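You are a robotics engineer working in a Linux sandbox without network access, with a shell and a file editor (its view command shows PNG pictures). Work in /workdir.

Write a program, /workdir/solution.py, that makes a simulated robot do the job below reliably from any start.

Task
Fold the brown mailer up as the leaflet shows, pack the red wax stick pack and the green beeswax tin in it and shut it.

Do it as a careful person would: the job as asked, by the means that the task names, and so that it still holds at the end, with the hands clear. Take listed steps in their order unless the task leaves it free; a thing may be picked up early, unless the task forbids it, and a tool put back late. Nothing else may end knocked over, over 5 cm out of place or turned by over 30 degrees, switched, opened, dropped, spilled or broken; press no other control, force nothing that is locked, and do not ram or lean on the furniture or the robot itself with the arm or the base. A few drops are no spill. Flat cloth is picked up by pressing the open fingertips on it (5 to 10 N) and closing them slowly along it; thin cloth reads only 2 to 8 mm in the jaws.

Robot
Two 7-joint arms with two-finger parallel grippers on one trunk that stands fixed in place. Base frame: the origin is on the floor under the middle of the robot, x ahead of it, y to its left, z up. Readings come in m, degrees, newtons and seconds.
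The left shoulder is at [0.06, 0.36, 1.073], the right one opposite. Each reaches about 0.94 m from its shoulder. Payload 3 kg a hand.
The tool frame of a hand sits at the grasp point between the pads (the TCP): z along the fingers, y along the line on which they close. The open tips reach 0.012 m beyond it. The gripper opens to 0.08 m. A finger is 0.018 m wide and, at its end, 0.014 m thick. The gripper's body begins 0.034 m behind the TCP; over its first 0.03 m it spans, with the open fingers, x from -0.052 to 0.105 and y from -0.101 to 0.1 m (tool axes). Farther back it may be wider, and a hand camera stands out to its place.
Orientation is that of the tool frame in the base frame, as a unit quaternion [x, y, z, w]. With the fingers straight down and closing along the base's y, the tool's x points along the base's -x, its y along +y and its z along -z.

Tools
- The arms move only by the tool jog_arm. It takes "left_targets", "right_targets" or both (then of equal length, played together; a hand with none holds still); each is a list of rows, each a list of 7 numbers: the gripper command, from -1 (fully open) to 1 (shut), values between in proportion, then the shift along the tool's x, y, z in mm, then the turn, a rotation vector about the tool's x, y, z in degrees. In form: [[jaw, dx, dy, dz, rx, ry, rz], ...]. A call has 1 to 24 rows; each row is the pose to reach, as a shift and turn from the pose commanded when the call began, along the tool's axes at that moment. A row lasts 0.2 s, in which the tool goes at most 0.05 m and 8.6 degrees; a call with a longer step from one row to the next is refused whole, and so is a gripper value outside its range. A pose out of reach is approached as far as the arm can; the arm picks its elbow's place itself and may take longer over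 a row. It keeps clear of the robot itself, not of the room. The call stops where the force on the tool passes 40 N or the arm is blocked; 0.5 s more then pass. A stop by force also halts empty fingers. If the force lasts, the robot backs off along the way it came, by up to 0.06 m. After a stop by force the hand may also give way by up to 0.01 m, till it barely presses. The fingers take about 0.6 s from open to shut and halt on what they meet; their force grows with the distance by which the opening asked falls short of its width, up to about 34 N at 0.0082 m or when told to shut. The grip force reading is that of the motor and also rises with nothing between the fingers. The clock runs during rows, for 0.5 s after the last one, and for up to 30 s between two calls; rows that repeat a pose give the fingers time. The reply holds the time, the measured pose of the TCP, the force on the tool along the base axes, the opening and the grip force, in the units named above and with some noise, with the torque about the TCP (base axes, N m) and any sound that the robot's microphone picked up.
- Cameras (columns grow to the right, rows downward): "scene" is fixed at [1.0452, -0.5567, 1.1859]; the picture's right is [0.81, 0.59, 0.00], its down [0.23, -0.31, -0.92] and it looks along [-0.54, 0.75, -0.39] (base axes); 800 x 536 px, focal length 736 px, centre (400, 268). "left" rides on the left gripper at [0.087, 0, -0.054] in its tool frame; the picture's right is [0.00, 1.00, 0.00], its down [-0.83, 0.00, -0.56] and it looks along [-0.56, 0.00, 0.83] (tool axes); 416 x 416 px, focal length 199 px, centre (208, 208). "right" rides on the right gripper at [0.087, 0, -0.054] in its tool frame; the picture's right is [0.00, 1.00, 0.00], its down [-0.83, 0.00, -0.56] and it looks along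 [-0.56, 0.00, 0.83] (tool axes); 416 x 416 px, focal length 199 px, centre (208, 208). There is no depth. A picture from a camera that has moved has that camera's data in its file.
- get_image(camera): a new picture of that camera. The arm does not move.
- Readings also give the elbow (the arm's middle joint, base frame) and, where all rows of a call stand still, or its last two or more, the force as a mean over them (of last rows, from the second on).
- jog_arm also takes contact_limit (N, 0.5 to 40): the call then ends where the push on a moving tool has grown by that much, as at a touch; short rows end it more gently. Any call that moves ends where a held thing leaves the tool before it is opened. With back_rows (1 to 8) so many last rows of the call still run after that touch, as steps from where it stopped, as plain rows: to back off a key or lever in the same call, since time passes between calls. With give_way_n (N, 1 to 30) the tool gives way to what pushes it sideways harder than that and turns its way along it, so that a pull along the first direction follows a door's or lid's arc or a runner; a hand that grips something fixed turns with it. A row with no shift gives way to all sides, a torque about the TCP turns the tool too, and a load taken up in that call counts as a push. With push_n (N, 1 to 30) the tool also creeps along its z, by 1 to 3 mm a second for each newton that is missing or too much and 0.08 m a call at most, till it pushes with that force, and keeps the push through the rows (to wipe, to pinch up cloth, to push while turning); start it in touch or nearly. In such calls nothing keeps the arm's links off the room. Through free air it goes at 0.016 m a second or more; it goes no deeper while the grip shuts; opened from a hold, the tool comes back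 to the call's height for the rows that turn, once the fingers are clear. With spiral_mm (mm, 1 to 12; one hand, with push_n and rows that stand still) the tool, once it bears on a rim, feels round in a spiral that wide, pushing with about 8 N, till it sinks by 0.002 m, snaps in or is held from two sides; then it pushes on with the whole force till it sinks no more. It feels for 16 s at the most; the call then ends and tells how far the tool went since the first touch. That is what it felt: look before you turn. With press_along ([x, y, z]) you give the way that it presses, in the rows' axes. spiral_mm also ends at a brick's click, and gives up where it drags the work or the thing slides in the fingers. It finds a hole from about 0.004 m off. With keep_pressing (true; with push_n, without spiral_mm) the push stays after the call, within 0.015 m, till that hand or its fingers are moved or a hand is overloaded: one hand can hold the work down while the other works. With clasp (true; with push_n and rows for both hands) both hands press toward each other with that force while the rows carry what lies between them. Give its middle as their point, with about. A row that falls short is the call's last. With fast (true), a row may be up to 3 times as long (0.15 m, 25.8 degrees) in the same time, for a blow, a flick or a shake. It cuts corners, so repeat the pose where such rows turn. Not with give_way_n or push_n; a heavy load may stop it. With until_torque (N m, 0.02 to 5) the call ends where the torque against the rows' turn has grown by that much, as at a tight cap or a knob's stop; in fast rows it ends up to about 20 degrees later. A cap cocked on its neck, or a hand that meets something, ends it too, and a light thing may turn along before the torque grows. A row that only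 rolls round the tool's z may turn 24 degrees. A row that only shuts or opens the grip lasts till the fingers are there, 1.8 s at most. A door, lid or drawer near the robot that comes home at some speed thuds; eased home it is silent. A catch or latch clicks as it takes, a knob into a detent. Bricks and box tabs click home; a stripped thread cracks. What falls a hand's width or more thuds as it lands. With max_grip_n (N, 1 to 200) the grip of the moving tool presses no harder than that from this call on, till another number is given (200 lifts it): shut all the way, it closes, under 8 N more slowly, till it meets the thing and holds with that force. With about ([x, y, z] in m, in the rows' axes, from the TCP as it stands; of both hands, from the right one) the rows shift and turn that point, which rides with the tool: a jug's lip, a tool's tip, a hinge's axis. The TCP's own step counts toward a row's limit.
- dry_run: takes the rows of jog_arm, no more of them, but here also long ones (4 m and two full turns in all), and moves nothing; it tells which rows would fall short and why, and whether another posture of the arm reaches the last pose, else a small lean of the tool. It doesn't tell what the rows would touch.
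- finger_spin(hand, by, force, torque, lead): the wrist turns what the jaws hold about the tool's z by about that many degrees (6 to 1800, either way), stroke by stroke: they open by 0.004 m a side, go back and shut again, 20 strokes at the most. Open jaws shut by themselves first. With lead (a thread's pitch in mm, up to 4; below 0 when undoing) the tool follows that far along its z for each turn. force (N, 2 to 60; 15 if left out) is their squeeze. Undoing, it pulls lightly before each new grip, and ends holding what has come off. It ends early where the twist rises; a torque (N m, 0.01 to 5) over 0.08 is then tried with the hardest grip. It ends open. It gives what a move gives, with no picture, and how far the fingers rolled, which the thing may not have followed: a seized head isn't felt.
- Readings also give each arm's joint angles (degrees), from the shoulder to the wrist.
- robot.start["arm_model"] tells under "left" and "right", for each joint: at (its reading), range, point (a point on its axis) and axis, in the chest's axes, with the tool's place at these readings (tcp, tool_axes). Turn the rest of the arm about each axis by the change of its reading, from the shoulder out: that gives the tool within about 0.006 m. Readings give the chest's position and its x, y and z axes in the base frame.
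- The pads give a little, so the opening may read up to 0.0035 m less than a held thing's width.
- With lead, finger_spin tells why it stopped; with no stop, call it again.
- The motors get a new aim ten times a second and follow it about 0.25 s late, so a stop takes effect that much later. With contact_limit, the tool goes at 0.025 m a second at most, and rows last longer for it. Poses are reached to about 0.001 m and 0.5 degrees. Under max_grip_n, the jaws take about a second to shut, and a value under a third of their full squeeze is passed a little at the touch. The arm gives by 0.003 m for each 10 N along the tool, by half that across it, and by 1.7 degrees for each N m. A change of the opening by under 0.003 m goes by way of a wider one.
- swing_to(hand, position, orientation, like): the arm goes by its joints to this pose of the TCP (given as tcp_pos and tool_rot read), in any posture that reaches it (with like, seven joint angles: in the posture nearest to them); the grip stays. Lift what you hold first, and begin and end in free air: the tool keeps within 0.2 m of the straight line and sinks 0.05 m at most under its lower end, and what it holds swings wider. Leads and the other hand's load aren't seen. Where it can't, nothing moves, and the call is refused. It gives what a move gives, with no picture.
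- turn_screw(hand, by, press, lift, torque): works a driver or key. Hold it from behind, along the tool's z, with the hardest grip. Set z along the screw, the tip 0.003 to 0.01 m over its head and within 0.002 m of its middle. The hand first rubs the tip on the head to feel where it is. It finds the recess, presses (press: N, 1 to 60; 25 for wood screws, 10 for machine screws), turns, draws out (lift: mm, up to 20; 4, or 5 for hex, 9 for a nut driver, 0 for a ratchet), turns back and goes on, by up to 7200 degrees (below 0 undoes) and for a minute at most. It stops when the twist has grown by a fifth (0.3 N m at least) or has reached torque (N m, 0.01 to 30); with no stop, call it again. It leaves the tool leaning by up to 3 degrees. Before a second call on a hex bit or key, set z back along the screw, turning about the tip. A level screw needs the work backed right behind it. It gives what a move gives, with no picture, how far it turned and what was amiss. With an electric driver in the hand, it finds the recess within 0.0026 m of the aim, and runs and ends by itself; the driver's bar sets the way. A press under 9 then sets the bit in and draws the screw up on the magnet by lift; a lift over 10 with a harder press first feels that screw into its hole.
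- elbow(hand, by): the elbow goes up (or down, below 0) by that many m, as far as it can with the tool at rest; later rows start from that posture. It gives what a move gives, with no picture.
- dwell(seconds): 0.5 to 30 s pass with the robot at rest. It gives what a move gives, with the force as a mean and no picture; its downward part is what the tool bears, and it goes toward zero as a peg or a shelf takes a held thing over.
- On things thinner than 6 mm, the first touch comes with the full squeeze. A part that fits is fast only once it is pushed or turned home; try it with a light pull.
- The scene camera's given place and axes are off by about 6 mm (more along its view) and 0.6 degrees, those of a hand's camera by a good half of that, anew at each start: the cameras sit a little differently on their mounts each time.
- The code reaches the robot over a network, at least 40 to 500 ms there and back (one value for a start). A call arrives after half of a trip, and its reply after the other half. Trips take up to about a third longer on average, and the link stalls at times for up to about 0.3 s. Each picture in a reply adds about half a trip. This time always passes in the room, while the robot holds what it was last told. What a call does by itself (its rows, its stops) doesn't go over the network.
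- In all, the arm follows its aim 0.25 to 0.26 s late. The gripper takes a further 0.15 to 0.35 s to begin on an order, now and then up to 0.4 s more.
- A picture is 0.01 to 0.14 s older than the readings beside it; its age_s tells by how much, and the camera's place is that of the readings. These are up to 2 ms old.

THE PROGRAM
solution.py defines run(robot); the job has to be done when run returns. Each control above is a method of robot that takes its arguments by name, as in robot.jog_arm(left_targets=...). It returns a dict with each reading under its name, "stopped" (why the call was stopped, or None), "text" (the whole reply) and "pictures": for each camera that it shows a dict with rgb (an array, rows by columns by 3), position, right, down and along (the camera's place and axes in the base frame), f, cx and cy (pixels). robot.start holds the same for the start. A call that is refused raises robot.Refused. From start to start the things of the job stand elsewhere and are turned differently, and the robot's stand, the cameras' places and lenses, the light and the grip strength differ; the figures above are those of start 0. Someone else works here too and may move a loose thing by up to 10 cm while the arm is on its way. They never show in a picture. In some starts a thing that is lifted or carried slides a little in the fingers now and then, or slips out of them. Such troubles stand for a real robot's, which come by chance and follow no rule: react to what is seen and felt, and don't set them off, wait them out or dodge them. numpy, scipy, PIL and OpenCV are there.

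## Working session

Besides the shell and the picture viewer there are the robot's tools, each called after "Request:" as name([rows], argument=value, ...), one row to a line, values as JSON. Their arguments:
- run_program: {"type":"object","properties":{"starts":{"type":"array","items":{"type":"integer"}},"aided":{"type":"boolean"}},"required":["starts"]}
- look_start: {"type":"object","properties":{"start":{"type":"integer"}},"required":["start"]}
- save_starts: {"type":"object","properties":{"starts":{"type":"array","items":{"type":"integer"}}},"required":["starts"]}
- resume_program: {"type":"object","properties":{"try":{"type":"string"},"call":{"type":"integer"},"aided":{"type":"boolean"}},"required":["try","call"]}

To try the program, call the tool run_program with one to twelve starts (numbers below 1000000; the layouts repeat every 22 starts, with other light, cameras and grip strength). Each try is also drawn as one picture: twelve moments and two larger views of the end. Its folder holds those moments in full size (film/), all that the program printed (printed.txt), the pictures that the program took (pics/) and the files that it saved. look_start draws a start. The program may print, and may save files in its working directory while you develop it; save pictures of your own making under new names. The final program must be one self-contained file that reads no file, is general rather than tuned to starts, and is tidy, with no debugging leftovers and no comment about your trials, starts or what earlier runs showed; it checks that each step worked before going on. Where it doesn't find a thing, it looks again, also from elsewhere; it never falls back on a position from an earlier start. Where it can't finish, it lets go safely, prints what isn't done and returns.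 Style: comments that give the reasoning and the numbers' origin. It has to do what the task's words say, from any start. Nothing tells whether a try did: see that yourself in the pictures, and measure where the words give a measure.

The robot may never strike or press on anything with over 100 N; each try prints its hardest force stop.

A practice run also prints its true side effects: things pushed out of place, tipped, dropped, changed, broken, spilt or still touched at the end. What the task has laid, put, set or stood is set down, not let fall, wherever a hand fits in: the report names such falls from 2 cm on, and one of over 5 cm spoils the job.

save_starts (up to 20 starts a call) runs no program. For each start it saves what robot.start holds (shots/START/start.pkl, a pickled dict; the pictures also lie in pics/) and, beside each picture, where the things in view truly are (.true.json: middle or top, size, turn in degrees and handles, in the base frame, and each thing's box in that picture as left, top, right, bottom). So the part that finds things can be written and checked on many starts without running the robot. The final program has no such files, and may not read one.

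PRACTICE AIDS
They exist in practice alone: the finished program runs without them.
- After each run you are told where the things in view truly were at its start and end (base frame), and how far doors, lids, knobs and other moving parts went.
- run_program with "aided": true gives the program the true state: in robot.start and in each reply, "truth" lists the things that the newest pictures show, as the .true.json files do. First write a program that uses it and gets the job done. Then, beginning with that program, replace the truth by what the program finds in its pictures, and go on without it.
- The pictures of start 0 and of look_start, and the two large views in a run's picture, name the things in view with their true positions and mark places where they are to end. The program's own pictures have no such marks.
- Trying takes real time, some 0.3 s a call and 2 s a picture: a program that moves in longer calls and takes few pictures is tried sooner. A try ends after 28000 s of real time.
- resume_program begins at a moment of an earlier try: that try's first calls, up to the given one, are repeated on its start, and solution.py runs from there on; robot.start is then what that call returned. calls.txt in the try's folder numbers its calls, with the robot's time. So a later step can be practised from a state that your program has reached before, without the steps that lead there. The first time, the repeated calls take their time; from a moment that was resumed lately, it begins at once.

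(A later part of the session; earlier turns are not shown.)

```bash
cd /workdir; cat src/d_robot.py
```

```text
from c_sight import *  #DEV


# ---------------------------------------------------------------------------------------------
# The robot
# ---------------------------------------------------------------------------------------------

TIP = T((0, 0, 12))  # the fingertips' end, from the TCP
SHOULDER = {'left': A([60, 360, 1073]), 'right': A([60, -360, 1073])}
DOWN = A([0., 0., -1.])
# Rows of Arm.balls: 6 fingers, 14 gripper body, then its box, camera, stalk and grip, the wrist, the links.
OWN_CAMERA, LINKS = [21, 22], 23
# The forked forearm as spheres: mm to the side of the wrist, mm back from it, radius.
FOREARM = A([(0, 0, 52), (40, 0, 52), (80, 0, 50), (85, 60, 40), (70, 120, 40), (30, 180, 52), (0, 240, 60), (0, 310, 60)])
# A resting hand waits in front of its shoulder, with its camera on the table's middle.
REST = {h: T((405, 345 * s, 1010), axes(DOWN, (-cd(55), s * sd(55), 0))) for h, s in zip(HANDS, (1, -1))}


def with_rest(poses):
    """Add the hands without work. One rests higher and farther out while the other works on its side."""
    def rest(h, s):
        crowded = other(h) in poses and s * poses[other(h)][1, 3] > 130
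        return T((10, 150 * s, 100)) @ REST[h] if crowded else REST[h]

    return {h: poses[h] if h in poses else rest(h, s) for h, s in zip(HANDS, (1, -1))}


@functools.cache
def hand_balls(opening, side):
    """Spheres that cover a hand and its wrist, in the frame of its fingertips."""
    balls = [(0, s * (opening / 2 + y), -d, r) for s in (-1, 1) for y, d, r in ((7, 9, 9), (9, 23, 10), (13, 37, 13))]
    balls += [(0, y, -d, r) for y in np.linspace(-77, 77, 7) for d, r in ((68, 23), (96, 28))]
    balls += [(-36, 0, -76, 22), (88, 0, -82, 22), (55, 0, -100, 16), (0, 68 * side, -145, 24)]
    balls += [(0, 0, -d, 46) for d in (150, 185, 220, 256)]
    return A(balls, float)


class Arm:
    """Kinematics of one arm, from the model that the robot gives at the start. q may be a stack of joint sets."""

    def __init__(self, start, hand):
        model = start['arm_model'][hand]
        chest = T(A(start['chest position']) * 1000, A(start['chest axes']).T)
        self.side = 1 if hand == 'left' else -1
        self.at, self.range = A(model['at']), A(model['range'])
        self.range[3, 1] = 163  # bent further, the forearm comes too near the upper arm
        self.tool = chest @ T(A(model['tcp']) * 1000, axes(model['tool_axes'][2], model['tool_axes'][0])) @ TIP
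        axis, point = unit(A(model['axis']) @ chest[:3, :3].T), apply(chest, A(model['point']) * 1000)
        self.lines = np.stack([np.c_[axis, np.zeros(7)], np.c_[point, np.ones(7)]], -1)
        self.twist = A([T(np.cross(p, a), np.cross(np.eye(3), a)) for a, p in zip(axis, point)])
        self.twist[:, 3, 3] = 0

    def forward(self, q):
        """The hand's pose, and each joint's axis and a point on it."""
        d = np.radians(q - self.at)[..., None, None]
        F = np.eye(4) + np.sin(d) * self.twist + (1 - np.cos(d)) * (self.twist @ self.twist)
        for i in range(1, 7):
            F[..., i, :, :] = F[..., i - 1, :, :] @ F[..., i, :, :]
        placed = F[..., :3, :] @ self.lines
        return F[..., 6, :, :] @ self.tool, placed[..., 0], placed[..., 1]

    def jacobian(self, M, axis, point):
        return np.concatenate([cross(axis, M[..., None, :3, 3] - point) / 1000, .3 * axis], -1)

    def inverse(self, q, goal):
        """The joints near q that reach goal, and the miss in mm (a radian counts as 300)."""
        for _ in range(7):
            M, axis, point = self.forward(q)
            D = goal[..., :3, :3] @ M[..., :3, :3].swapaxes(-1, -2)
            turn = D[..., [2, 0, 1], [1, 2, 0]] - D[..., [1, 2, 0], [2, 0, 1]]
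            miss = np.concatenate([(goal - M)[..., :3, 3] / 1000, .15 * turn], -1)
            if np.abs(miss).max() < 3e-4:
                break
            J = self.jacobian(M, axis, point)
            dq = np.degrees(J @ np.linalg.solve(J.swapaxes(-1, -2) @ J + 1e-4 * np.eye(6), miss[..., None]))[..., 0]
            q = np.clip(q + dq / np.maximum(1, np.abs(dq).max(-1, keepdims=True) / 15), *self.range.T)
        return q, np.linalg.norm(miss, axis=-1) * 1000

    def follow(self, q, goal):
        """The joints after a straight move to goal, and the worst miss on the way."""
        M, worst = self.forward(q)[0], 0
        n = int(max(gap(M, goal) / A([50, 12]))) + 1
        for k in range(n):
            q, miss = self.inverse(q, lerp(M, goal, (k + 1) / n))
            worst = max(worst, miss)
        return q, worst

    def elbow_out(self, q):
        """How far the elbow is swung outward about the line from the shoulder to the wrist."""
        point = self.forward(q)[2]
        line, elbow = unit(point[..., 4, :] - point[..., 0, :]), point[..., 3, :] - point[..., 0, :]
        out = unit(cross(line, DOWN))
        return np.degrees(np.arctan2(self.side * (elbow * out).sum(-1), (elbow * cross(line, out)).sum(-1)))

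    def postures(self, goal):
        """Joint sets that reach goal, with the elbow swung outward by 10 to 85 degrees."""
        q = A([-25., 40, 55, 115, -30, 65, -45])  # hand down over the table, far from all limits
        q, _ = self.follow(q, T(goal[:3, 3], axes(goal[:3, 2], self.forward(q)[0][:3, 0])))
        q[6] = -45
        start, swings, q = self.forward(q)[0], A([40, 55, 25, 70, 10, 85]), np.tile(q, (6, 1))
        for _ in range(12):
            # Along the joint motion that leaves the hand at rest.
            idle = np.linalg.svd(self.jacobian(*self.forward(q)))[0][..., -1]
            now = self.elbow_out(q)
            rate = (self.elbow_out(q + .1 * idle) - now) / .1
            q, _ = self.inverse(np.clip(q + idle * np.clip((swings - now) / rate, -14, 14)[:, None], *self.range.T), start)
        x, y, _ = (goal[:3, 0] @ self.forward(q)[0][:, :3, :3]).T
        q[:, 6] = wrap(q[:, 6] - self.side * np.degrees(np.arctan2(y, x)) + 45) - 45
        # The shoulder reaches the same place with its second joint bent the other way.
        q = np.vstack([q, q * (1, -1, 1, 1, 1, 1, 1) - 180 * np.sign(q) * (1, 0, 1, 0, 0, 0, 0)])
        q, miss = self.inverse(q, goal)
        return q[(miss < 1) & (self.margin(q) > 3)]

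    def margin(self, q):
        return np.minimum(q - self.range[:, 0], self.range[:, 1] - q).min(-1)

    def balls(self, q, opening):
        """Spheres that cover the arm from the elbow on."""
        M, axis, point = self.forward(q)
        hand = hand_balls(opening, self.side)
        elbow, wrist, along, fork = point[..., 3:4, :], point[..., 4:5, :], axis[..., 4:5, :], -self.side * axis[..., 5:6, :]
        along = along * np.sign((along * (wrist - elbow)).sum(-1, keepdims=True))
        centres = np.concatenate([hand[:, :3] @ M[..., :3, :3].swapaxes(-1, -2) + M[..., None, :3, 3],
                                  wrist + FOREARM[:, :1] * fork - FOREARM[:, 1:2] * along,
                                  (wrist + M[..., None, :3, 3] - 219 * M[..., None, :3, 2]) / 2, elbow], -2)
        radii = np.concatenate([hand[:, 3], FOREARM[:, 2], (50, 75)])
        return np.concatenate([centres, np.broadcast_to(radii[:, None], (*centres.shape[:-1], 1))], -1)


def in_sight(camera, balls):
    """The arms' spheres that may stand in a camera's way, with more for the upper arms and the elbows' caps."""
    upper = [np.linspace((*SHOULDER[h], 80), (*balls[h][-1, :3], 115), 4) for h in HANDS]
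    return np.vstack([np.delete(balls[h], OWN_CAMERA if h == camera else [], 0) for h in HANDS] + upper)


class Rig:
    """The robot, moved by poses in the base frame, and what it knows of its surroundings."""
    real = True

    def __init__(self, robot):
        self.robot, self.last = robot, dict(robot.start)
        self.arms = {h: Arm(robot.start, h) for h in HANDS}
        self.cameras = Cameras()
        self.cmd = {h: self.pose(h) for h in HANDS}
        self.open = {h: 80 for h in HANDS}
        self.box, self.goods = Mailer('the mailer'), make_goods()
        self.held = None    # the good that a hand carries
        self.grasp = None   # that hand, and the good's pose in its frame
        self.table = None   # pose of the table top's middle
        self.fixed = []     # blocks round the leaflet and the furniture
        self.postures = []  # the joints in which the coming step may begin, best first
        self.arrived = None  # checks, before the hands touch it, that the thing is still where it was seen
        self.clicks = 0
        self.failures = 0   # of the fold in hand
        self.berth = 4      # that a folding hand gives the goods; wider once a hand has met something

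    def take(self, reply):
        self.last = {k: v for k, v in self.last.items() if 'mean' not in k} | reply
        self.clicks += bool(re.search('heard:.*click', reply['text']))
        return reply

    def pose(self, h):
        return T(A(self.last[h + '_tcp_pos']) * 1000, Rotation.from_quat(self.last[h + '_tool_rot']).as_matrix()) @ TIP

    def joints(self, h):
        return A(self.last[h + '_joint angles'])

    def width(self, h):
        return self.last[h + '_gripper_width'] * 1000

    def force(self, h):
        return A(self.last.get(h + '_mean force', self.last[h + '_ft_force']))

    def balls(self, h):
        return self.arms[h].balls(self.joints(h), self.width(h))

    def dwell(self, seconds):
        self.take(self.robot.dwell(seconds=seconds))

    def view(self, name, picture=None):
        picture = picture or self.take(self.robot.get_image(camera=name))['pictures'][name]
        return View(self.cameras[name], picture, in_sight(name, {h: self.balls(h) for h in HANDS}))

    def jog(self, rows, **options):
        """One call of jog_arm through these poses; gives why it stopped early, if it did."""
        for h, poses in rows.items():
            jaw = float(np.clip(1 - self.open[h] / 40, -1, 1))
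            steps = [TIP @ inv(self.cmd[h]) @ M @ inv(TIP) for M in poses]
            options[h + '_targets'] = [[jaw, *D[:3, 3].tolist(), *Rotation.from_matrix(D[:3, :3]).as_rotvec(degrees=True).tolist()]
                                       for D in steps]
        stopped = self.take(self.robot.jog_arm(**options))['stopped']
        self.cmd.update({h: poses[-1] for h, poses in rows.items()})
        if stopped:
            # After a stop the robot counts from where the hands really are.
            both = 'passed its limit' in stopped or 'left the tool' in stopped
            self.cmd.update({h: self.pose(h) for h in (HANDS if both else rows)})
        for h in rows:
            # The arm gives by up to 0.5 mm a newton; a wider gap means that it can't follow.
            if (gap(self.cmd[h], self.pose(h)) > A([8, 3]) + np.linalg.norm(self.force(h)) * A([.5, .1])).any():
                self.st(f'held back {A(gap(self.cmd[h], self.pose(h)))} {self.joints(h)}')  #DEV
                self.cmd[h], stopped = self.pose(h), 'a hand is held back'
        return stopped

    def move(self, paths, step=40, turn=8, opening=None, hold=0, **options):
        """Take each hand through its poses, at most step mm and turn degrees a row, then hold some rows."""
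        rows = rows_of(self, paths, opening, step, turn)
        rows += [rows[-1]] * hold
        done = jolts = 0
        while done < len(rows):
            left = len(rows) - done
            batch, before = rows[done:done + (left if left <= 24 else min(24, left - 4))], dict(self.cmd)
            stopped = self.jog({h: [row[h] for row in batch] for h in paths}, **options)
            if not stopped:
                done += len(batch)
                continue
            row = re.search(r'row (\d+)', stopped)
            good = int(row[1]) - 1 if row else len(batch) - 1
            if 'passed its limit' in stopped:  # a brief jolt, as when a finger sticks and slips
                jolts += 2 if any(h + ' hand' in stopped for h in paths) else 1
            elif 'left the tool' in stopped and self.held is None:  # only card that was leaning on a finger
                good = min(good + 1, len(batch))
            else:
                raise Amiss(stopped)
            done += good
            if jolts > 3 or not self.regain(before | (batch[good - 1] if good else {})):
                raise self.obstructed()

    def obstructed(self):
        self.berth = 8
        return Amiss('a hand met something')

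    def regain(self, poses):
        """A stop takes the pressure off both hands: bring them back gently."""
        def lack():
            return max(gap(self.cmd[h], poses[h])[0] for h in HANDS)

        for _ in range(4):
            n = min(24, int(lack() / 1.5) + 2)
            stopped = self.jog({h: [lerp(self.cmd[h], poses[h], (k + 1) / n) for k in range(n)] for h in HANDS})
            if not stopped or 'left the tool' not in stopped:
                return not stopped
        return lack() < 8

    def feel_down(self, paths):
        """Come down near the table by touch: a good may have been put there since the last look."""
        try:
            self.move(paths, step=5, contact_limit=10)
        except Amiss:
            raise self.obstructed() from None

    def nudge(self, h, shift, **options):
        self.move({h: T(shift) @ self.cmd[h]}, **options)

    def settle(self, h, goal):
        """Go to goal with the height true to 0.5 mm, which friction in the joints doesn't give at once."""
        self.move({h: goal}, step=1, hold=1)
        for _ in range(3):
            high = self.pose(h)[2, 3] - goal[2, 3]
            if abs(high) < .5:
                break
            self.nudge(h, .8 * high * DOWN, step=.7, hold=1)

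    def press(self, h, newtons, way=DOWN, rate=3.5, most=5, step=.7, travel=13):
        """Creep along way until the hand pushes with that force; rate is the stiffness in N/mm."""
        gone = 0
        for _ in range(7):
            lack = newtons + self.force(h) @ way
            if lack < .15 * newtons:
                return
            if gone > travel:
                break
            gone += min(lack / rate, most)
            self.nudge(h, way * min(lack / rate, most), step=step, hold=2)
        if lack > .5 * newtons:
            raise Amiss('there was nothing to press on')

    def swing(self, h, q, goal, cuts=3):
        """Take the joints straight to q. The robot lets a swing sink by 50 and stray by 200, so a wide one is cut up."""
        qs = np.linspace(self.joints(h), q, 9)
        poses = self.arms[h].forward(qs)[0]
        p = poses[:, :3, 3]
        if not cuts or (p[:, 2].min() > p[[0, -1], 2].min() - 30 and np.linalg.norm(p - np.linspace(p[0], p[-1], 9), axis=1).max() < 150):
            try:
                reply = self.take(self.robot.swing_to(hand=h, position=(apply(goal, -TIP[:3, 3]) / 1000).tolist(), like=q.tolist(),
                                                      orientation=Rotation.from_matrix(goal[:3, :3]).as_quat().tolist()))
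            except self.robot.Refused:
                self.note('  swing refused', qs[0], q)  #DEV
                if not cuts:
                    raise Blocked('the robot finds no way there') from None
            else:
                self.cmd[h] = goal if max(gap(goal, self.pose(h))) < 5 else self.pose(h)
                if reply['stopped']:
                    raise Amiss(reply['stopped'])
                return
        self.swing(h, qs[4], poses[4], cuts - 1)
        self.swing(h, q, goal, cuts - 1)

    def room(self, balls):
        """Gap to the table top, the leaflet and the furniture."""
        return min((balls[..., 2] - balls[..., 3]).min() - TABLE, block_gap(self.fixed, balls))

    def route(self, h, goal, q_goal, others):
        """The lowest way up, across and down that is clear.

        Gives its clearance, the poses above its start and its goal, and the joints at the latter."""
        arm = self.arms[h]
        things = [b for t in (self.box, *self.goods) if t is not self.held for b in t.blocks()]

        def clear(qs):
            balls = arm.balls(A(qs), self.open[h])
            return A([self.room(balls), block_gap(things, balls), clearance(balls, others)])

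        def ladder(q, M):
            rungs, least = [(0, q, M)], np.minimum(clear([q]), 30)
            for k, z in enumerate((70, 140, 210, 280)):
                for back in (0, 60):
                    above = T((-back * (k + 1) / 2, 0, z)) @ M
                    p, miss = arm.follow(q, above)
                    if miss < 1 and arm.margin(p) > 3 and (clear(np.linspace(q, p, 5)[1:]) > least - 3).all():
                        rungs.append((z + back, p, above))
                        break
            return rungs

        best = -np.inf,
        ways = itertools.product(ladder(self.joints(h), self.cmd[h]), ladder(q_goal, goal))
        for a, b in sorted(ways, key=lambda way: way[0][0] + way[1][0]):
            least = clear(np.linspace(a[1], b[1], 15)).min()
            if least > best[0] + 2:
                best = least, a[2], b[2], b[1]
            if least > 35:
                break
        return best

    def enter(self, poses):
        """Bring the hands, one after the other, to where a step begins; a hand without work rests."""
        poses, known = with_rest(poses), {}

        def routes_to(joints, order):
            at = {h: self.joints(h) for h in HANDS}
            for h in order:
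                if np.abs(joints[h] - at[h]).max() > 1:
                    key = h, *joints[h], *at[other(h)]
                    if key not in known:
                        others = self.arms[other(h)].balls(at[other(h)], self.open[other(h)])
                        known[key] = self.route(h, poses[h], joints[h], others)
                        if np.abs(joints[other(h)] - at[other(h)]).max() > 1:  # the other arm may still stand at the goal
                            apart = clearance(self.arms[h].balls(joints[h], self.open[h]), others)
                            known[key] = min(known[key][0], apart - 5), *known[key][1:]
                    at[h] = joints[h]
                    yield h, *known[key]

        best, routes = -np.inf, []
        for joints, order in itertools.product(self.postures[:12], (HANDS, HANDS[::-1])):
            way = list(routes_to(joints, order))
            least = min([r[1] for r in way], default=99)
            if least > best + 3:
                best, routes = least, way
            if best > 20:
                break
        self.note('  routes', [(h, round(d), round(a[2, 3] - self.cmd[h][2, 3]), round(b[2, 3] - poses[h][2, 3])) for h, d, a, b, q in routes])  #DEV
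        if best < 0:
            raise Blocked('the way there is not free')
        for h, _, start, end, q in routes:
            if start is not self.cmd[h]:
                self.move({h: start})
            self.swing(h, q, end)
            if self.cmd[h] is not poses[h]:
                self.move({h: poses[h]})
        self.look()

    def look(self):
        if self.arrived:
            self.arrived()


class Blocked(Amiss):
    """The arms can't get from where they are to where the step begins."""


def rows_of(g, paths, opening, step, turn):
    """Cut the hands' paths into rows that they go through together, and note the opening asked."""
    paths = {h: [path] if isinstance(path, np.ndarray) else path for h, path in paths.items()}
    if opening is not None:
        g.open.update(opening if isinstance(opening, dict) else dict.fromkeys(paths, opening))
    at, rows = g.cmd, []
    for i in range(max(map(len, paths.values()))):
        to = {h: path[min(i, len(path) - 1)] for h, path in paths.items()}
        n = max(1, int(np.ceil(max(max(gap(at[h], to[h]) / A([step, turn])) for h in to) - 1e-6)))
        rows += [{h: lerp(at[h], to[h], (k + 1) / n) for h in to} for k in range(n)]
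        at = to
    return rows


# ---------------------------------------------------------------------------------------------
# Rehearsal: every step is first run without the robot, to choose hands, postures and the place
# ---------------------------------------------------------------------------------------------

class Ghost:
    """Stands in for the Rig in a step, and only notes where the hands go and where they press down."""
    real = False

    def __init__(self, g, step, *args):
        self.cmd, self.open, self.failures = dict(g.cmd), dict(g.open), 0
        self.working, self.first, self.track, self.pressed = [], {}, [], []
        step(self, *args)

    def enter(self, poses):
        self.working, self.first = list(poses), with_rest(poses)
        self.cmd.update(self.first)
        self.track.append((dict(self.cmd), dict(self.open)))

    def move(self, paths, opening=None, **_):
        for row in rows_of(self, paths, opening, 50, 15):
            self.cmd.update(row)
            if max(max(gap(row[h], self.track[-1][0][h]) / A([15, 5])) for h in row) > 1 or self.open != self.track[-1][1]:
                self.track.append((dict(self.cmd), dict(self.open)))

    feel_down = move

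    def settle(self, h, goal):
        self.move({h: goal})

    def press(self, h, newtons, way=DOWN, *_, **__):
        if way is DOWN:
            self.pressed += [apply(self.cmd[h], (0, s * (self.open[h] / 2 + 7), 0)) for s in (-1, 1)]

    def nudge(self, *_, **__):
        pass

    def dwell(self, seconds):
        pass

    def look(self):
        pass

    def st(self, *_):  #DEV
        pass  #DEV

    fault = st  #DEV

    def swept(self):
        """Spheres that cover all that the hands pass through."""
        balls = np.vstack([carried(cmd[h], hand_balls(opening[h], 1 if h == 'left' else -1))
                           for cmd, opening in self.track for h in self.working])
        return balls[np.unique(np.round(balls / (8, 8, 8, 1)), axis=0, return_index=True)[1]]


def tracks(g, h, ghost, near):
    """For each posture in which the hand can begin a step: its margin, its joints, its spheres throughout.

    The margin is the least of: twice the degrees left to a joint's limit, the degrees by which the
    fastest joint stays under 70 between two poses, and the mm between the links and the room or
    the blocks in `near`."""
    arm = g.arms[h]
    direct, miss = arm.follow(g.joints(h), ghost.first[h])
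    firsts = [direct] if miss < 1 and gap(g.cmd[h], ghost.first[h])[1] < 50 else []
    if h in ghost.working or not firsts:
        firsts += list(arm.postures(ghost.first[h]))
    if not firsts:
        return []
    q, at, margin, balls = A(firsts), None, np.full(len(firsts), 50.), []
    for cmd, opening in ghost.track:
        if cmd[h] is not at:
            at, before, alive = cmd[h], q.copy(), margin > -15
            if not alive.any():
                return []
            q[alive], miss = arm.inverse(q[alive], at)
            margin[alive] = np.min([margin[alive], 2 * arm.margin(q[alive]) - 4 * (h in ghost.working) - miss, 70 - np.abs(q - before)[alive].max(1)], 0)
            now = arm.balls(q, opening[h])
        balls.append(now)
    return [(min(least, g.room(b[:, LINKS:]) - 5, block_gap(near, b[:, LINKS:]) + 5), first, b)
            for least, first, b in zip(margin, firsts, np.stack(balls, 1)) if least > -15]


def plans(g, ghost, near=()):
    """Postures for a rehearsed step, best first: (their least margin, the joints of each arm)."""
    found = []
    for left, right in itertools.product(*(sorted(tracks(g, h, ghost, near), key=lambda t: -min(t[0], 30))[:6] for h in HANDS)):
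        apart = min(clearance(left[2][:, LINKS:], right[2]), clearance(left[2], right[2][:, LINKS:])) - 10
        margins, joints = (left[0], right[0], apart), dict(zip(HANDS, (left[1], right[1])))
        effort = sum(np.abs(q - g.joints(h))[:3].max() / 40 + abs(g.arms[h].elbow_out(q) - 35) / 20 for h, q in joints.items())
        if g.held:  # a change of posture would swing the good high and wide
            change = np.abs(joints[g.grasp[0]] - g.joints(g.grasp[0])).max()
            effort += 10 * (change > 1) + change / 10
        found.append((min(*margins, 22) + np.minimum(margins, 40).sum() / 10 - effort, min(margins), joints))
    return [f[1:] for f in sorted(found, key=lambda f: -f[0])] or [(-99, None)]


def margin_of(g, near, step, *args):
    return plans(g, Ghost(g, step, *args), near)[0][0]
```

```bash
cd /workdir; sed -n 1,480p src/e_steps.py
```

```text
from d_robot import *  #DEV


# ---------------------------------------------------------------------------------------------
# Hand poses at the mailer
# ---------------------------------------------------------------------------------------------

def facing(B, p, lean=0, cam=-1, edge=0):
    """A hand that closes along X, leans toward +Y and has its camera toward cam * Y.

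    p is the middle between the tips or, with edge, their edge on the side edge * Y."""
    R = axes((0, -sd(lean), -cd(lean)), (0, cam, 0))
    return B @ T(A(p, float) - R[:, 0] * 9 * edge * cam, R)


def outward(B, m, x, y, z, lean=0):
    """A hand on side m that closes along X and leans outward, its camera to the front."""
    return B @ T((m * x, y, z), axes((-m * sd(lean), 0, -cd(lean)), (0, -1, 0)))


def from_side(B, m, x, y, z, lean=62):
    """A hand that comes in low from side m and closes along Y, its camera on top."""
    return B @ T((m * x, y, z), axes((-m * sd(lean), 0, -cd(lean)), (0, 0, 1)))


def on_flap(B, m, x, y, z):
    """A hand over the side flap m that leans away from the box, to leave room for the other."""
    return facing(B @ T(R=rot_z(-90 * m)), (-m * y, x, z), 20, 1, 1)


def on_wall(hinge, out, r, a):
    """(y, z) on the outer face of a panel that lay toward out * Y, r from its crease, raised by a."""
    return hinge + out * (r * cd(a) + CARD / 2 * sd(a)), CARD / 2 + r * sd(a) - CARD / 2 * cd(a)


def before_front(B, x, r, a, lean):
    return facing(B, (x, *on_wall(-51.5, -1, r, a)), -lean, -1, 1)


def behind_back(B, r, a, lean, cam=1):
    return facing(B, (0, *on_wall(51.5, 1, r, a)), lean, cam, -1)


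# ---------------------------------------------------------------------------------------------
# Holding down and lifting a flat panel
# ---------------------------------------------------------------------------------------------

def bear_on(g, h, touching, newtons=24):
    """Come down on the card slowly enough not to jolt, and press."""
    g.move({h: up(touching, -2)}, step=1.2, hold=2)
    g.press(h, newtons)


def hold_flap(g, B, h, m):
    g.move({h: on_flap(B, m, 168, 0, CARD + 7)}, opening=64)
    bear_on(g, h, on_flap(B, m, 168, 0, CARD), 25)


def brace(g, h, way):
    """Lean the holding hand 2.6 mm (6 N) against the push to come, so that the blank can't slide."""
    g.nudge(h, 2.6 * way, step=1, hold=1)
    g.press(h, 23)


def let_go(g, h, z=100):
    g.move({h: [up(g.cmd[h], d) for d in (2, 5, 10, z)]})


def toggle(g, h, edge, way, arc, away, far=6):
    """Raise a flat panel by its end: no finger gets under it, but friction on the cut edge lifts it.

    edge: the tip against the panel's end on the table; way: along the panel toward its crease;
    arc(d): the rising path of a tip that is aimed d beyond the end. Gives that d."""
    def at(z, back):
        return T((0, 0, z) - back * way) @ edge

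    for _ in range(3):
        g.move({h: at(7, far)}, step=20)
        g.move({h: at(3, far)}, step=1.5)
        g.move({h: at(3, 5)}, step=6)
        g.settle(h, at(.7, 3.5))
        g.press(h, 11, way, 2.3, 8, travel=16)
        d = (g.cmd[h] - edge)[:3, 3] @ way + 2 if g.real else 4.5
        g.st(f'squeeze {d:.1f}')  #DEV
        g.move({h: arc(d)[:3]}, step=2)
        g.move({h: arc(d)[3:]}, step=8, hold=1)
        g.st('toggled')  #DEV
        if not g.real or np.linalg.norm(g.force(h)) > 2:  # the crease pushes back on the finger
            return d
        g.move({h: away}, step=15)
    raise Amiss('a panel would not rise')


# ---------------------------------------------------------------------------------------------
# Front and back wall. A crease rests at 0.58 of its largest bend, or up to 17 degrees below.
# P is the hand that folds and H the one that holds.
# ---------------------------------------------------------------------------------------------

def start_front(g, B, P):
    """Bend the front wall to 134, so that it rests at about 75."""
    H, x = other(P), 45 if P == 'right' else -45

    def hold(z, y=16):
        return facing(B, (0, y, z), 20, 1, 1)

    def edge(y, z):
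        return facing(B, (0, y, z), 0, -1, 1)

    def push(r, a, lean=0, x=0):
        return before_front(B, x, r, a, lean)

    g.enter({P: edge(-140, 150), H: hold(150, 60)})
    g.move({H: [hold(40), hold(9)], P: [edge(-125, 40), edge(-118, 7)]}, opening={H: 60, P: 40})
    bear_on(g, H, hold(CARD), 20)
    brace(g, H, -B[:3, 1])
    r = 60 - toggle(g, P, edge(-111.5, 0), B[:3, 1], lambda d: [push(60 - d, a) for a in (2, 5, 10, 20, 30, 38)],
                    [push(75, 40), push(75, 10)])
    # Bent to 51 it stays open by 20, enough to come at its face from below.
    g.move({P: [push(r, 45), push(r + 1, 51), push(r + 3, 51), push(62, 49), push(70, 40, 5), push(70, 15, 20, x), push(64, 11, 20, x)]}, step=12)
    g.st('let go')  #DEV
    g.move({P: [push(*p, x) for p in ((57, 13, 20), (54, 22, 20), (52, 35, 22), (50, 50, 26), (47, 65, 28))]}, step=6)
    g.move({P: [push(45, a, 28, x) for a in (80, 95, 110, 125, 134)]}, step=10, hold=6)
    g.st('134')  #DEV
    g.move({P: [push(45, a, 28, x) for a in (120, 105, 90, 75, 58)]}, step=12)
    g.move({P: [push(70, 52, 20, x), facing(B, (0, -120, 130), -10)], H: [hold(20), hold(130, 110)]})


def start_back(g, B, P):
    """Hold the back wall down and lift the base off it by the front crease.

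    Lifting the far end instead would bend the lid's crease, which is the weaker."""
    H = other(P)

    def hold(z):
        return facing(B, (0, 106, z), 28, 1, 1)

    def lift(r, a, lean):
        return facing(B, (0, *on_wall(51.5, -1, r, a)), -lean, 1, 1)

    g.enter({P: facing(B, (0, -120, 150), 0, 1), H: hold(130)})
    g.move({H: [hold(40), hold(9)], P: [facing(B, (0, -100, z), 0, 1, 1) for z in (70, 10)]}, opening={H: 60, P: 40})
    bear_on(g, H, hold(CARD), 20)
    brace(g, H, -B[:3, 1])
    r = 104.5 - toggle(g, P, facing(B, (0, -53, 0), 0, 1, 1), B[:3, 1],
                       lambda d: [lift(104.5 - d, a, 0) for a in (1.5, 3, 6, 12, 20)] + [lift(104.5 - d, 30, 4)],
                       [lift(150, 25, 0), lift(152, 4, 0)], far=46)
    g.move({P: [lift(r + d, a, lean) for d, a, lean in ((0, 40, 8), (0, 50, 12), (1, 60, 16), (1, 68, 18), (1, 78, 20))]}, step=10)
    g.dwell(4)
    g.st('78')  #DEV
    g.move({P: [lift(r + 3, 60, 20), lift(r + 5, 45, 20), lift(125, 38, 15)]}, step=12)
    g.move({H: [hold(15), facing(B, (0, 160, 90), 15, 1, 1), facing(B, (0, 170, 220), 0, 1, 1)],
            P: [lift(160, 38, 10), facing(B, (0, -120, 170), 0, 1), facing(B, (0, -120, 220), 0, 1)]}, step=25)


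def on_raised_flap(B, m, a, z=0):
    """The holding hand on side flap m while the base is raised by a about the back crease."""
    y, height = on_wall(51.5, -1, 87, a)
    return on_flap(B, m, 185, y + 42, height + CARD + z)


def raise_back(g, B, P, m, cam):
    """Press the base flat again, which raises the lid's end, and push that over to 126."""
    H = other(P)

    def at_tuck(a, lean, out=0):
        # The finger's face, 22 mm above its tip, meets the end of the tuck flap, 214.5 from the crease.
        return facing(B, (0, 51.5 + 214.5 * cd(a) + out - 22 * sd(lean), 214.5 * sd(a) - 22 * cd(lean)), lean, cam, -1)

    g.enter({H: on_raised_flap(B, m, 50, 140), P: facing(B, (0, 200, 240), 0, cam)})
    g.move({H: on_raised_flap(B, m, 50, 10), P: g.cmd[P]}, opening={H: 56, P: 0})
    g.move({H: [on_raised_flap(B, m, a) for a in (45, 35, 25, 15, 5)]}, step=8)
    bear_on(g, H, on_raised_flap(B, m, 0))
    g.st('side')  #DEV
    g.move({P: [up(at_tuck(33, 5, 24), 60), at_tuck(33, 10, 20)]}, step=30)
    g.move({P: [at_tuck(*p) for p in ((35, 24), (45, 25), (55, 25), (65, 20), (78, 15), (90, 12))]
            + [behind_back(B, 190, *p, cam) for p in ((102, 8), (115, 2), (133, -4))]}, step=18)
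    g.dwell(3)
    g.st('126')  #DEV
    g.move({P: [behind_back(B, 195, *p, cam) for p in ((110, 6), (92, 16), (75, 25), (58, 30))] + [facing(B, (0, 205, 235), 0, cam)]}, step=30)
    let_go(g, H)


def crease_back(g, B, P, m):
    """Press the back wall over to about 149, so that it rests at 87."""
    H = other(P)
    g.enter({P: facing(B, (0, 205, 235), 0, 1), H: on_raised_flap(B, m, 0, 100)})
    g.move({H: on_raised_flap(B, m, 0, 7), P: g.cmd[P]}, opening={H: 56, P: 0})
    bear_on(g, H, on_raised_flap(B, m, 0))
    g.move({P: [facing(B, (0, y, z), lean, 1) for y, z, lean in ((207, 125, 0), (170, 82, 24), (125, 47, 45))]}, step=25)
    g.move({P: [behind_back(B, 50, *p) for p in ((80, 45), (95, 36), (110, 25), (128, 18))]}, step=10)
    g.move({P: behind_back(B, 50, 141, 12)}, step=3, hold=1)
    g.press(P, 16, B[:3, :3] @ (0, -sd(146), cd(146)), 2, 4, 1.5, travel=20)
    g.dwell(5)
    g.st('152')  #DEV
    g.move({P: [behind_back(B, 50, *p) for p in ((140, 14), (130, 18), (110, 28), (90, 40), (75, 45))]}, step=8, hold=2)
    g.move({P: [facing(B, (0, y, z), lean, 1) for y, z, lean in ((120, 80, 35), (150, 160, 15), (150, 270, 0))]})
    let_go(g, H)


def crease_front(g, B, P, m):
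    """Press the front wall over to about 149, so that it rests at 87."""
    def push(r, a, lean=28):
        return before_front(B, m * 20, r, a, lean)

    g.enter({P: facing(B, (m * 20, -140, 130), 0, -1, 1), other(P): on_flap(B, -m, 168, 0, 130)})
    hold_flap(g, B, other(P), -m)
    g.move({P: [push(85, 30, 20), push(52, 35, 24)] + [push(45, a) for a in (50, 65, 80, 95, 110, 128)]}, step=12, opening=40)
    g.move({P: push(45, 141)}, step=3, hold=1)
    g.press(P, 17, B[:3, :3] @ (0, sd(146), cd(146)), 2, 4, 1.5, travel=20)
    g.dwell(5)
    g.st('152')  #DEV
    g.move({P: [push(45, a) for a in (140, 130, 115, 100, 85, 66)]}, step=8)
    g.move({P: facing(B, (m * 60, -120, 110), -10)})
    let_go(g, other(P))


# ---------------------------------------------------------------------------------------------
# Ears and side walls
# ---------------------------------------------------------------------------------------------

def one_finger(B, m, end, p, lean, yaw):
    """The open hand on side m, turned by yaw from closing along X; p is the tip that works at this end."""
    R = rot_z(m * yaw) @ axes((0, sd(lean), -cd(lean)), (0, -1, 0))
    return B @ T((A(p, float) + 47 * end * A([cd(yaw), sd(yaw), 0])) * (m, 1, 1), R)


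def on_ear(B, m, end, a, lift=0):
    """A fingertip on the outer face of the front (end = -1) or back ear, folded by a.

    It stays low: a higher push would tip the wall and dig the ear's corner into the flap. It rises
    by 3 + lift before 96, where that corner crosses the slot in the base."""
    if end > 0:
        r, z, lean, yaw = np.interp(a, (55, 100, 140), (46, 41, 38)), 18, 28, np.clip(85 - 1.1 * a, 0, 85)
    else:
        r, z, lean, yaw = np.interp(a, (55, 100, 140), (44, 38, 36)), 19, np.interp(a, (100, 160), (28, 5)), 90
    n, z = A([sd(a), end * cd(a)]), z + np.interp(a, (65, 100), (-1 - lift / 2, 2 + lift / 2))
    depth = CARD / 2 + 7 * abs(n @ (cd(yaw), sd(yaw))) + 9 * cd(lean) * abs(n @ (-sd(yaw), cd(yaw)))
    return one_finger(B, m, end, (*((85, end * 51.5) + r * A([cd(a), -end * sd(a)]) + n * depth), z), lean, yaw)


def fold_ear(g, B, P, m, end):
    """Sweep an ear in to 165."""
    way_in = (180, 90, 125, 18), (165, 100, 70, 24), (145, 108, 30, 28), (125, 106, 19, 28)
    way_in = [one_finger(B, m, end, (x, end * y, z), lean, 88) for x, y, z, lean in way_in]
    g.enter({P: way_in[0], other(P): on_flap(B, -m, 168, 0, 130)})
    hold_flap(g, B, other(P), -m)
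    g.move({P: way_in[1:]}, opening=80, step=30)
    lift = 5 * min(g.failures, 2)  # if its corner has caught, the ear is drawn up more
    g.move({P: [on_ear(B, m, end, a, lift) for a in range(-10, 81, 15)]}, step=10)
    g.st('80')  #DEV
    g.fault(('ear', m, end))  #DEV
    g.move({P: [on_ear(B, m, end, a, lift * (a < 115)) for a in (*range(95, 160, 15), 165)]}, step=6, contact_limit=8 + lift / 2)
    g.dwell(2)
    g.st('165')  #DEV
    g.move({P: [on_ear(B, m, end, a) for a in (150, 135, 120, 105, 90)]}, step=8)
    g.move({P: [one_finger(B, m, end, p, lean, 45 - 45 * end) for p, lean in (((125, end * 12, 30), 28), ((175, -20, 95), 15))]}, step=25)
    let_go(g, other(P))


def square_walls(g, B, P, m):
    """Push both walls up to 87. The side walls latch only between them if they don't lean inward."""
    def at_lid(y, z):
        return facing(B, (m * 25, y, z), -8, -1, -1)

    g.enter({P: facing(B, (m * 60, -95, 110), -15), other(P): on_flap(B, -m, 168, 0, 130)})
    hold_flap(g, B, other(P), -m)
    g.move({P: before_front(B, m * 35, 50, 62, 15)}, opening=40)
    g.move({P: [before_front(B, m * 35, r, a, 15) for r, a in ((48, 80), (46, 87))]}, step=3, hold=2)
    g.st('front up')  #DEV
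    g.move({P: before_front(B, m * 35, 46, 78, 15)}, step=3)
    g.move({P: [facing(B, (m * 35, -80, 90), -15), facing(B, (m * 25, -20, 240), -8), at_lid(135, 240), at_lid(135, 185)]})
    g.move({P: [at_lid(85, 195), at_lid(56, 195)]}, step=8, hold=2)
    g.st('back up')  #DEV
    g.move({P: at_lid(80, 195)}, step=6)
    g.move({P: at_lid(85, 245)})
    let_go(g, other(P))


ROLLING = 44  # opening of the hand that rolls a side wall over


def astride(B, m, z, lean):
    """The outer finger's inner corner on the upright outer wall, at height z."""
    return outward(B, m, 91 - ROLLING / 2 * cd(lean), -22, z + ROLLING / 2 * sd(lean), lean)


def lift_by_inner_wall(g, B, h, m):
    """If the inner wall has stood up and left the outer one flat, pinch it and draw that up to 75."""
    x = m * apply(inv(g.box.pose) @ g.box.slabs()['inner', m][0], (0, 42, 0))[0]
    g.move({h: [outward(B, m, x, -22, z) for z in (110, 70)]}, opening=ROLLING)
    g.move({h: outward(B, m, x, -22, 36)}, step=8)
    g.move({h: outward(B, m, 156, -22, 36)}, step=4)
    g.move({h: g.cmd[h]}, opening=0, max_grip_n=15)
    g.st('pinched')  #DEV
    g.move({h: [outward(B, m, 88.3 + 67.8 * cd(a), -22, 36 + 67.8 * sd(a)) for a in range(15, 76, 15)]}, step=6, hold=4)
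    g.st('lifted')  #DEV
    g.move({h: g.cmd[h]}, opening=ROLLING, max_grip_n=200)
    g.move({h: outward(B, m, 125, -22, 135)}, step=10)
    g.st('freed')  #DEV


def roll_side(g, B, P, m, second):
    """Raise a side flap, roll its inner wall over the ears and press it into its slot.

    The other hand holds the far flap or, for the second side, the finished wall."""
    H = other(P)

    def tip(x, z, lean=0):
        # The inner finger's edge at (x, z).
        return outward(B, m, x + (ROLLING / 2 + 14) * cd(lean), -22, z - (ROLLING / 2 + 14) * sd(lean), lean)

    def arc(d, angles=(2, 5, 10, 20, 32, 45)):
        # The 6.7 mm strip turns about half as far as the inner wall.
        return [tip(149.4 + 6.7 * cd(a / 2) + (57.9 - d) * cd(a) + .8 * sd(a), 1.5 + 6.7 * sd(a / 2) + (57.9 - d) * sd(a) - .8 * cd(a))
                for a in angles]

    def on_top(z):
        return outward(B, -m, 85 + 47, -22, z)

    g.enter({P: tip(220, 140), H: on_top(130) if second else on_flap(B, -m, 168, 0, 130)})
    if second:
        g.move({H: on_top(71)}, opening=80, step=20)
        bear_on(g, H, on_top(64.5), 25)
    else:
        hold_flap(g, B, H, -m)
    raised = g.box['top', m] + g.box['inner', m] if g.real else 0
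    slack = raised > 62  # an earlier attempt has taken the spring out of the inner wall
    if g.real and g.box['outer', m] > max(25, 108 - raised):
        # The wall is half rolled already and leans inward: come down outside it and push it up.
        g.move({P: [T(x * m * B[:3, 0]) @ astride(B, m, z, 30) for x, z in ((85, 95), (70, 50), (45, 44), (0, 42))]}, opening=ROLLING, step=8)
    else:
        if slack:
            lift_by_inner_wall(g, B, P, m)
            g.move({P: [tip(205, 135), tip(195, 50, 22), tip(163, 50, 28)]}, step=15)
        else:
            g.move({P: tip(223, 30)}, opening=ROLLING)
            g.feel_down({P: tip(221, 10)})
            g.nudge(H, 2.6 * m * B[:3, 0], step=1)
            if raised < 25:
                d = toggle(g, P, tip(214, 0), -m * B[:3, 0], arc, [tip(215, 50), tip(225, 30)])
                g.move({P: arc(d, (58, 70))}, step=8, hold=1)
                g.move({P: [tip(182, 62), tip(205, 55), tip(222, 30)]}, step=15)
            # Now the end stands off the table: get under it, and wipe up and over with the finger's side.
            # The wipe begins only 25 mm from the crease: farther out it would bend that and not raise the outer wall.
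            g.move({P: [tip(219, 4), tip(213, 4), tip(207, 13, 5), tip(195, 24, 12), tip(178, 28, 17), tip(157, 28, 17)]}, step=8)
        if ('wipe', m) in getattr(g, 'faults', []): g.move({P: [tip(149, 54, 25), tip(136, 78, 28), tip(112, 91, 30)]}, step=10); g.st('cut'); g.fault(('wipe', m))  #DEV
        g.move({P: [tip(149, 54, 25), tip(136, 78, 28), tip(116, 91, 30), tip(90, 92, 30)]}, step=10)
        g.st('3/4')  #DEV
        g.fault(('3/4', m))  #DEV
        g.move({P: tip(62, 82, 30)}, step=8, contact_limit=10)  # 4 N, unless the outer finger lands on the wall's top
        g.st('over')  #DEV
        g.move({P: [astride(B, m, z, 30) for z in ((54, 42) if slack else (42,))]}, step=8)
    g.st('level')  #DEV
    # The holding hand has to make room. From then on it is the inner wall's spring that keeps the
    # box from sliding away, so a slack one is bent further down first.
    down = [astride(B, m, 37, 20), astride(B, m, 34, 8), astride(B, m, 33, 0)]
    if slack:
        g.move({P: down[:2]}, step=4, turn=3)
        g.st('held down')  #DEV
    g.move({H: [up(g.cmd[H], 6), T(-50 * m * B[:3, 0]) @ up(g.cmd[H], 50)]}, step=25)
    g.move({P: down[2 * slack:]}, step=4, turn=3)
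    g.st('down')  #DEV
    if g.real:
        latch(g, B, P, m)
    g.move({P: astride(B, m, 100, 0)}, step=25)


def latch(g, B, h, m):
    """Pinch the double wall shut, which puts its tab over the slot, and press it home with the palm."""
    clicks = g.clicks
    for opening in (8.8, 8, 9.6, 7):  # the wall is 9.7 thick; the opening decides where the tab lands
        # The inner tip has to stay on the inner wall's face: on its end it would jam and tip the box.
        g.move({h: g.cmd[h]}, opening=30, hold=4, max_grip_n=200)
        g.move({h: astride(B, m, 29, 0)}, opening=20, step=2, hold=4)
        g.move({h: astride(B, m, 25, 0)}, step=2)
        g.move({h: g.cmd[h]}, opening=opening, hold=5)
        g.st(f'pinch {g.width(h):.1f}')  #DEV
        if opening == 8.8 > g.width(h):
            break  # the wall is not between the fingers
        if g.width(h) < 13:
            g.move({h: astride(B, m, 19, 0)}, step=2, hold=2)
            for newtons in (16, 21, 25, 28, 30, 30, 30, 30):
                # Give way to side forces, which would jam the tab.
                F = g.force(h)
                g.nudge(h, (*F[:2] / 2.6, -min(3, (newtons - F[2]) / 3)), step=1.5, hold=2)
                g.st(f'bear {g.width(h):.1f} c{g.clicks - clicks}')  #DEV
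                if g.clicks > clicks and newtons > 25:
                    break
            g.move({h: astride(B, m, 22, 0)}, step=3, hold=1)
        g.move({h: g.cmd[h]}, opening=30, hold=2)
        if g.clicks > clicks:
            return
        g.move({h: astride(B, m, 31, 0)}, step=3)
    g.move({h: g.cmd[h]}, opening=80, hold=2)  # else the inner wall springs open and hooks the finger


# ---------------------------------------------------------------------------------------------
# Wings and lid
# ---------------------------------------------------------------------------------------------

def fold_wing(g, B, P, m):
    """Push a wing round to the front of the upright lid and pinch it flat there; it rests at 100."""
    H = other(P)

    def at(x, y, z=108):
        return from_side(B, m, x, y, z)

    def push(a, r):
        return at(81.2 + r * cd(a) + 1.5 * sd(a), 85.5 - r * sd(a) + 1.5 * cd(a))

    def hold(z):
        return facing(B, (-m * 42, -51.5, z))

    g.enter({P: at(175, 90, 150), H: facing(B, (-m * 42, -60, 130))})
    g.move({H: hold(68)}, opening=60)
    bear_on(g, H, hold(61.5), 25)
    g.move({P: [at(150, 97, 120), at(116, 95)]}, opening=40, step=20)
    g.move({P: [push(a, 35) for a in (0, 15, 30, 45)]}, step=5)
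    g.move({P: [push(60, 38), push(75, 41), push(90, 43), at(66, 43), at(48, 47)]}, step=7)
    g.move({P: at(48, 48)}, opening=8, hold=3, max_grip_n=200)
    g.dwell(4)
    g.st('pinched')  #DEV
    g.move({P: g.cmd[P]}, opening=40)
    g.move({P: [at(66, 44), at(95, 44), at(130, 30, 130)]}, step=12)
    let_go(g, H, 70)


def across(B, m, y, z, lean=0):
    """A hand that closes along Y and leans to the front, its camera toward side m."""
    return B @ T((m * 20, y, z), axes((0, sd(lean), -cd(lean)), (m, 0, 0)))


def on_ridge(B, m, lid, tuck, lean):
    """Fingers 32 apart astride the crease between lid and tuck flap, one tip on each."""
    n = A([(cd(a), sd(a)) for a in (lid, lid + tuck)])
    ridge = 51.5 - 99.7 * sd(lid), 62.3 + 99.7 * cd(lid)
    return across(B, m, *(ridge + np.linalg.solve(n, CARD / 2 + 16 * (n @ (cd(lean), sd(lean))) * (-1, 1))), lean)


def shut_lid(g, B, P, m):
    """Tip the tuck flap forward by its edge, steer it in behind the front wall and press the lid down."""
    H = other(P)

    def hold(z):
        return from_side(B, -m, 86.5 - 9 * cd(68), -10, z + 9 * sd(68), 68)

    def on_rim(a, dz=0):
        # The front finger follows the flap's edge from where it was seen to its arc about the crease.
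        return across(B, m, 90.5 - 54 * sd(a) + 1.5 * cd(a) + seen * max(0, 1 - a / 20), 162 + 54 * cd(a) + 1.5 * sd(a) + dz)

    begun = g.real and g.box['tuck'] > 45  # by an attempt that was broken off
    seen = (inv(g.box.pose) @ g.box.slabs()['tuck'][0] @ (0, 54, 0, 1))[1] - 51.5 if g.real and not begun else 0
    # Bent to 120, the flap's edge passes inside the front wall's top while the lid is at 60.
    stops = (8, 112, 0), (20, 112, 3), (35, 115, 10), (50, 119, 18), (60, 120, 22), (68, 114, 22)
    g.enter({P: on_rim(0, 40), H: hold(110)})
    g.move({H: hold(71), P: on_rim(0, 40 if begun else 7)}, opening={H: 46, P: 32 if begun else 66}, step=20)
    bear_on(g, H, hold(64.5), 22)
    if begun:
        stops = [p for p in stops if p[0] > g.box['lid'] - 8]
        g.move({P: up(on_ridge(B, m, *stops[0]), 50) if stops else across(B, m, -40, 170)})
    else:
        g.move({P: on_rim(0, -1)}, step=1.2, hold=1)
        g.st('on rim')  #DEV
        g.move({P: [on_rim(a, -1) for a in (10, 20, 30, 40)]}, step=3)
        g.st('40')  #DEV
        g.move({P: [on_rim(a) for a in (50, 62, 75, 90)] + [across(B, m, 41, 152)]}, step=6, hold=1)
        g.move({P: g.cmd[P]}, opening=32)
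        g.st('closed')  #DEV
    for p in stops:
        g.move({P: on_ridge(B, m, *p)}, step=6)
        g.fault(p)  #DEV
    g.st('68')  #DEV
    g.move({P: g.cmd[P]}, opening=44)
    g.move({P: across(B, m, -40, 90, 5)}, step=5)
    g.move({P: across(B, m, -40, 70)}, step=4)
    g.move({P: across(B, m, -40, 63)}, step=1.5, hold=1)
    g.press(P, 12, most=2)
    g.dwell(4)
    g.st('pressed')  #DEV
    # The flap has pushed the front wall out a little on its way in: ease that upright again.
```

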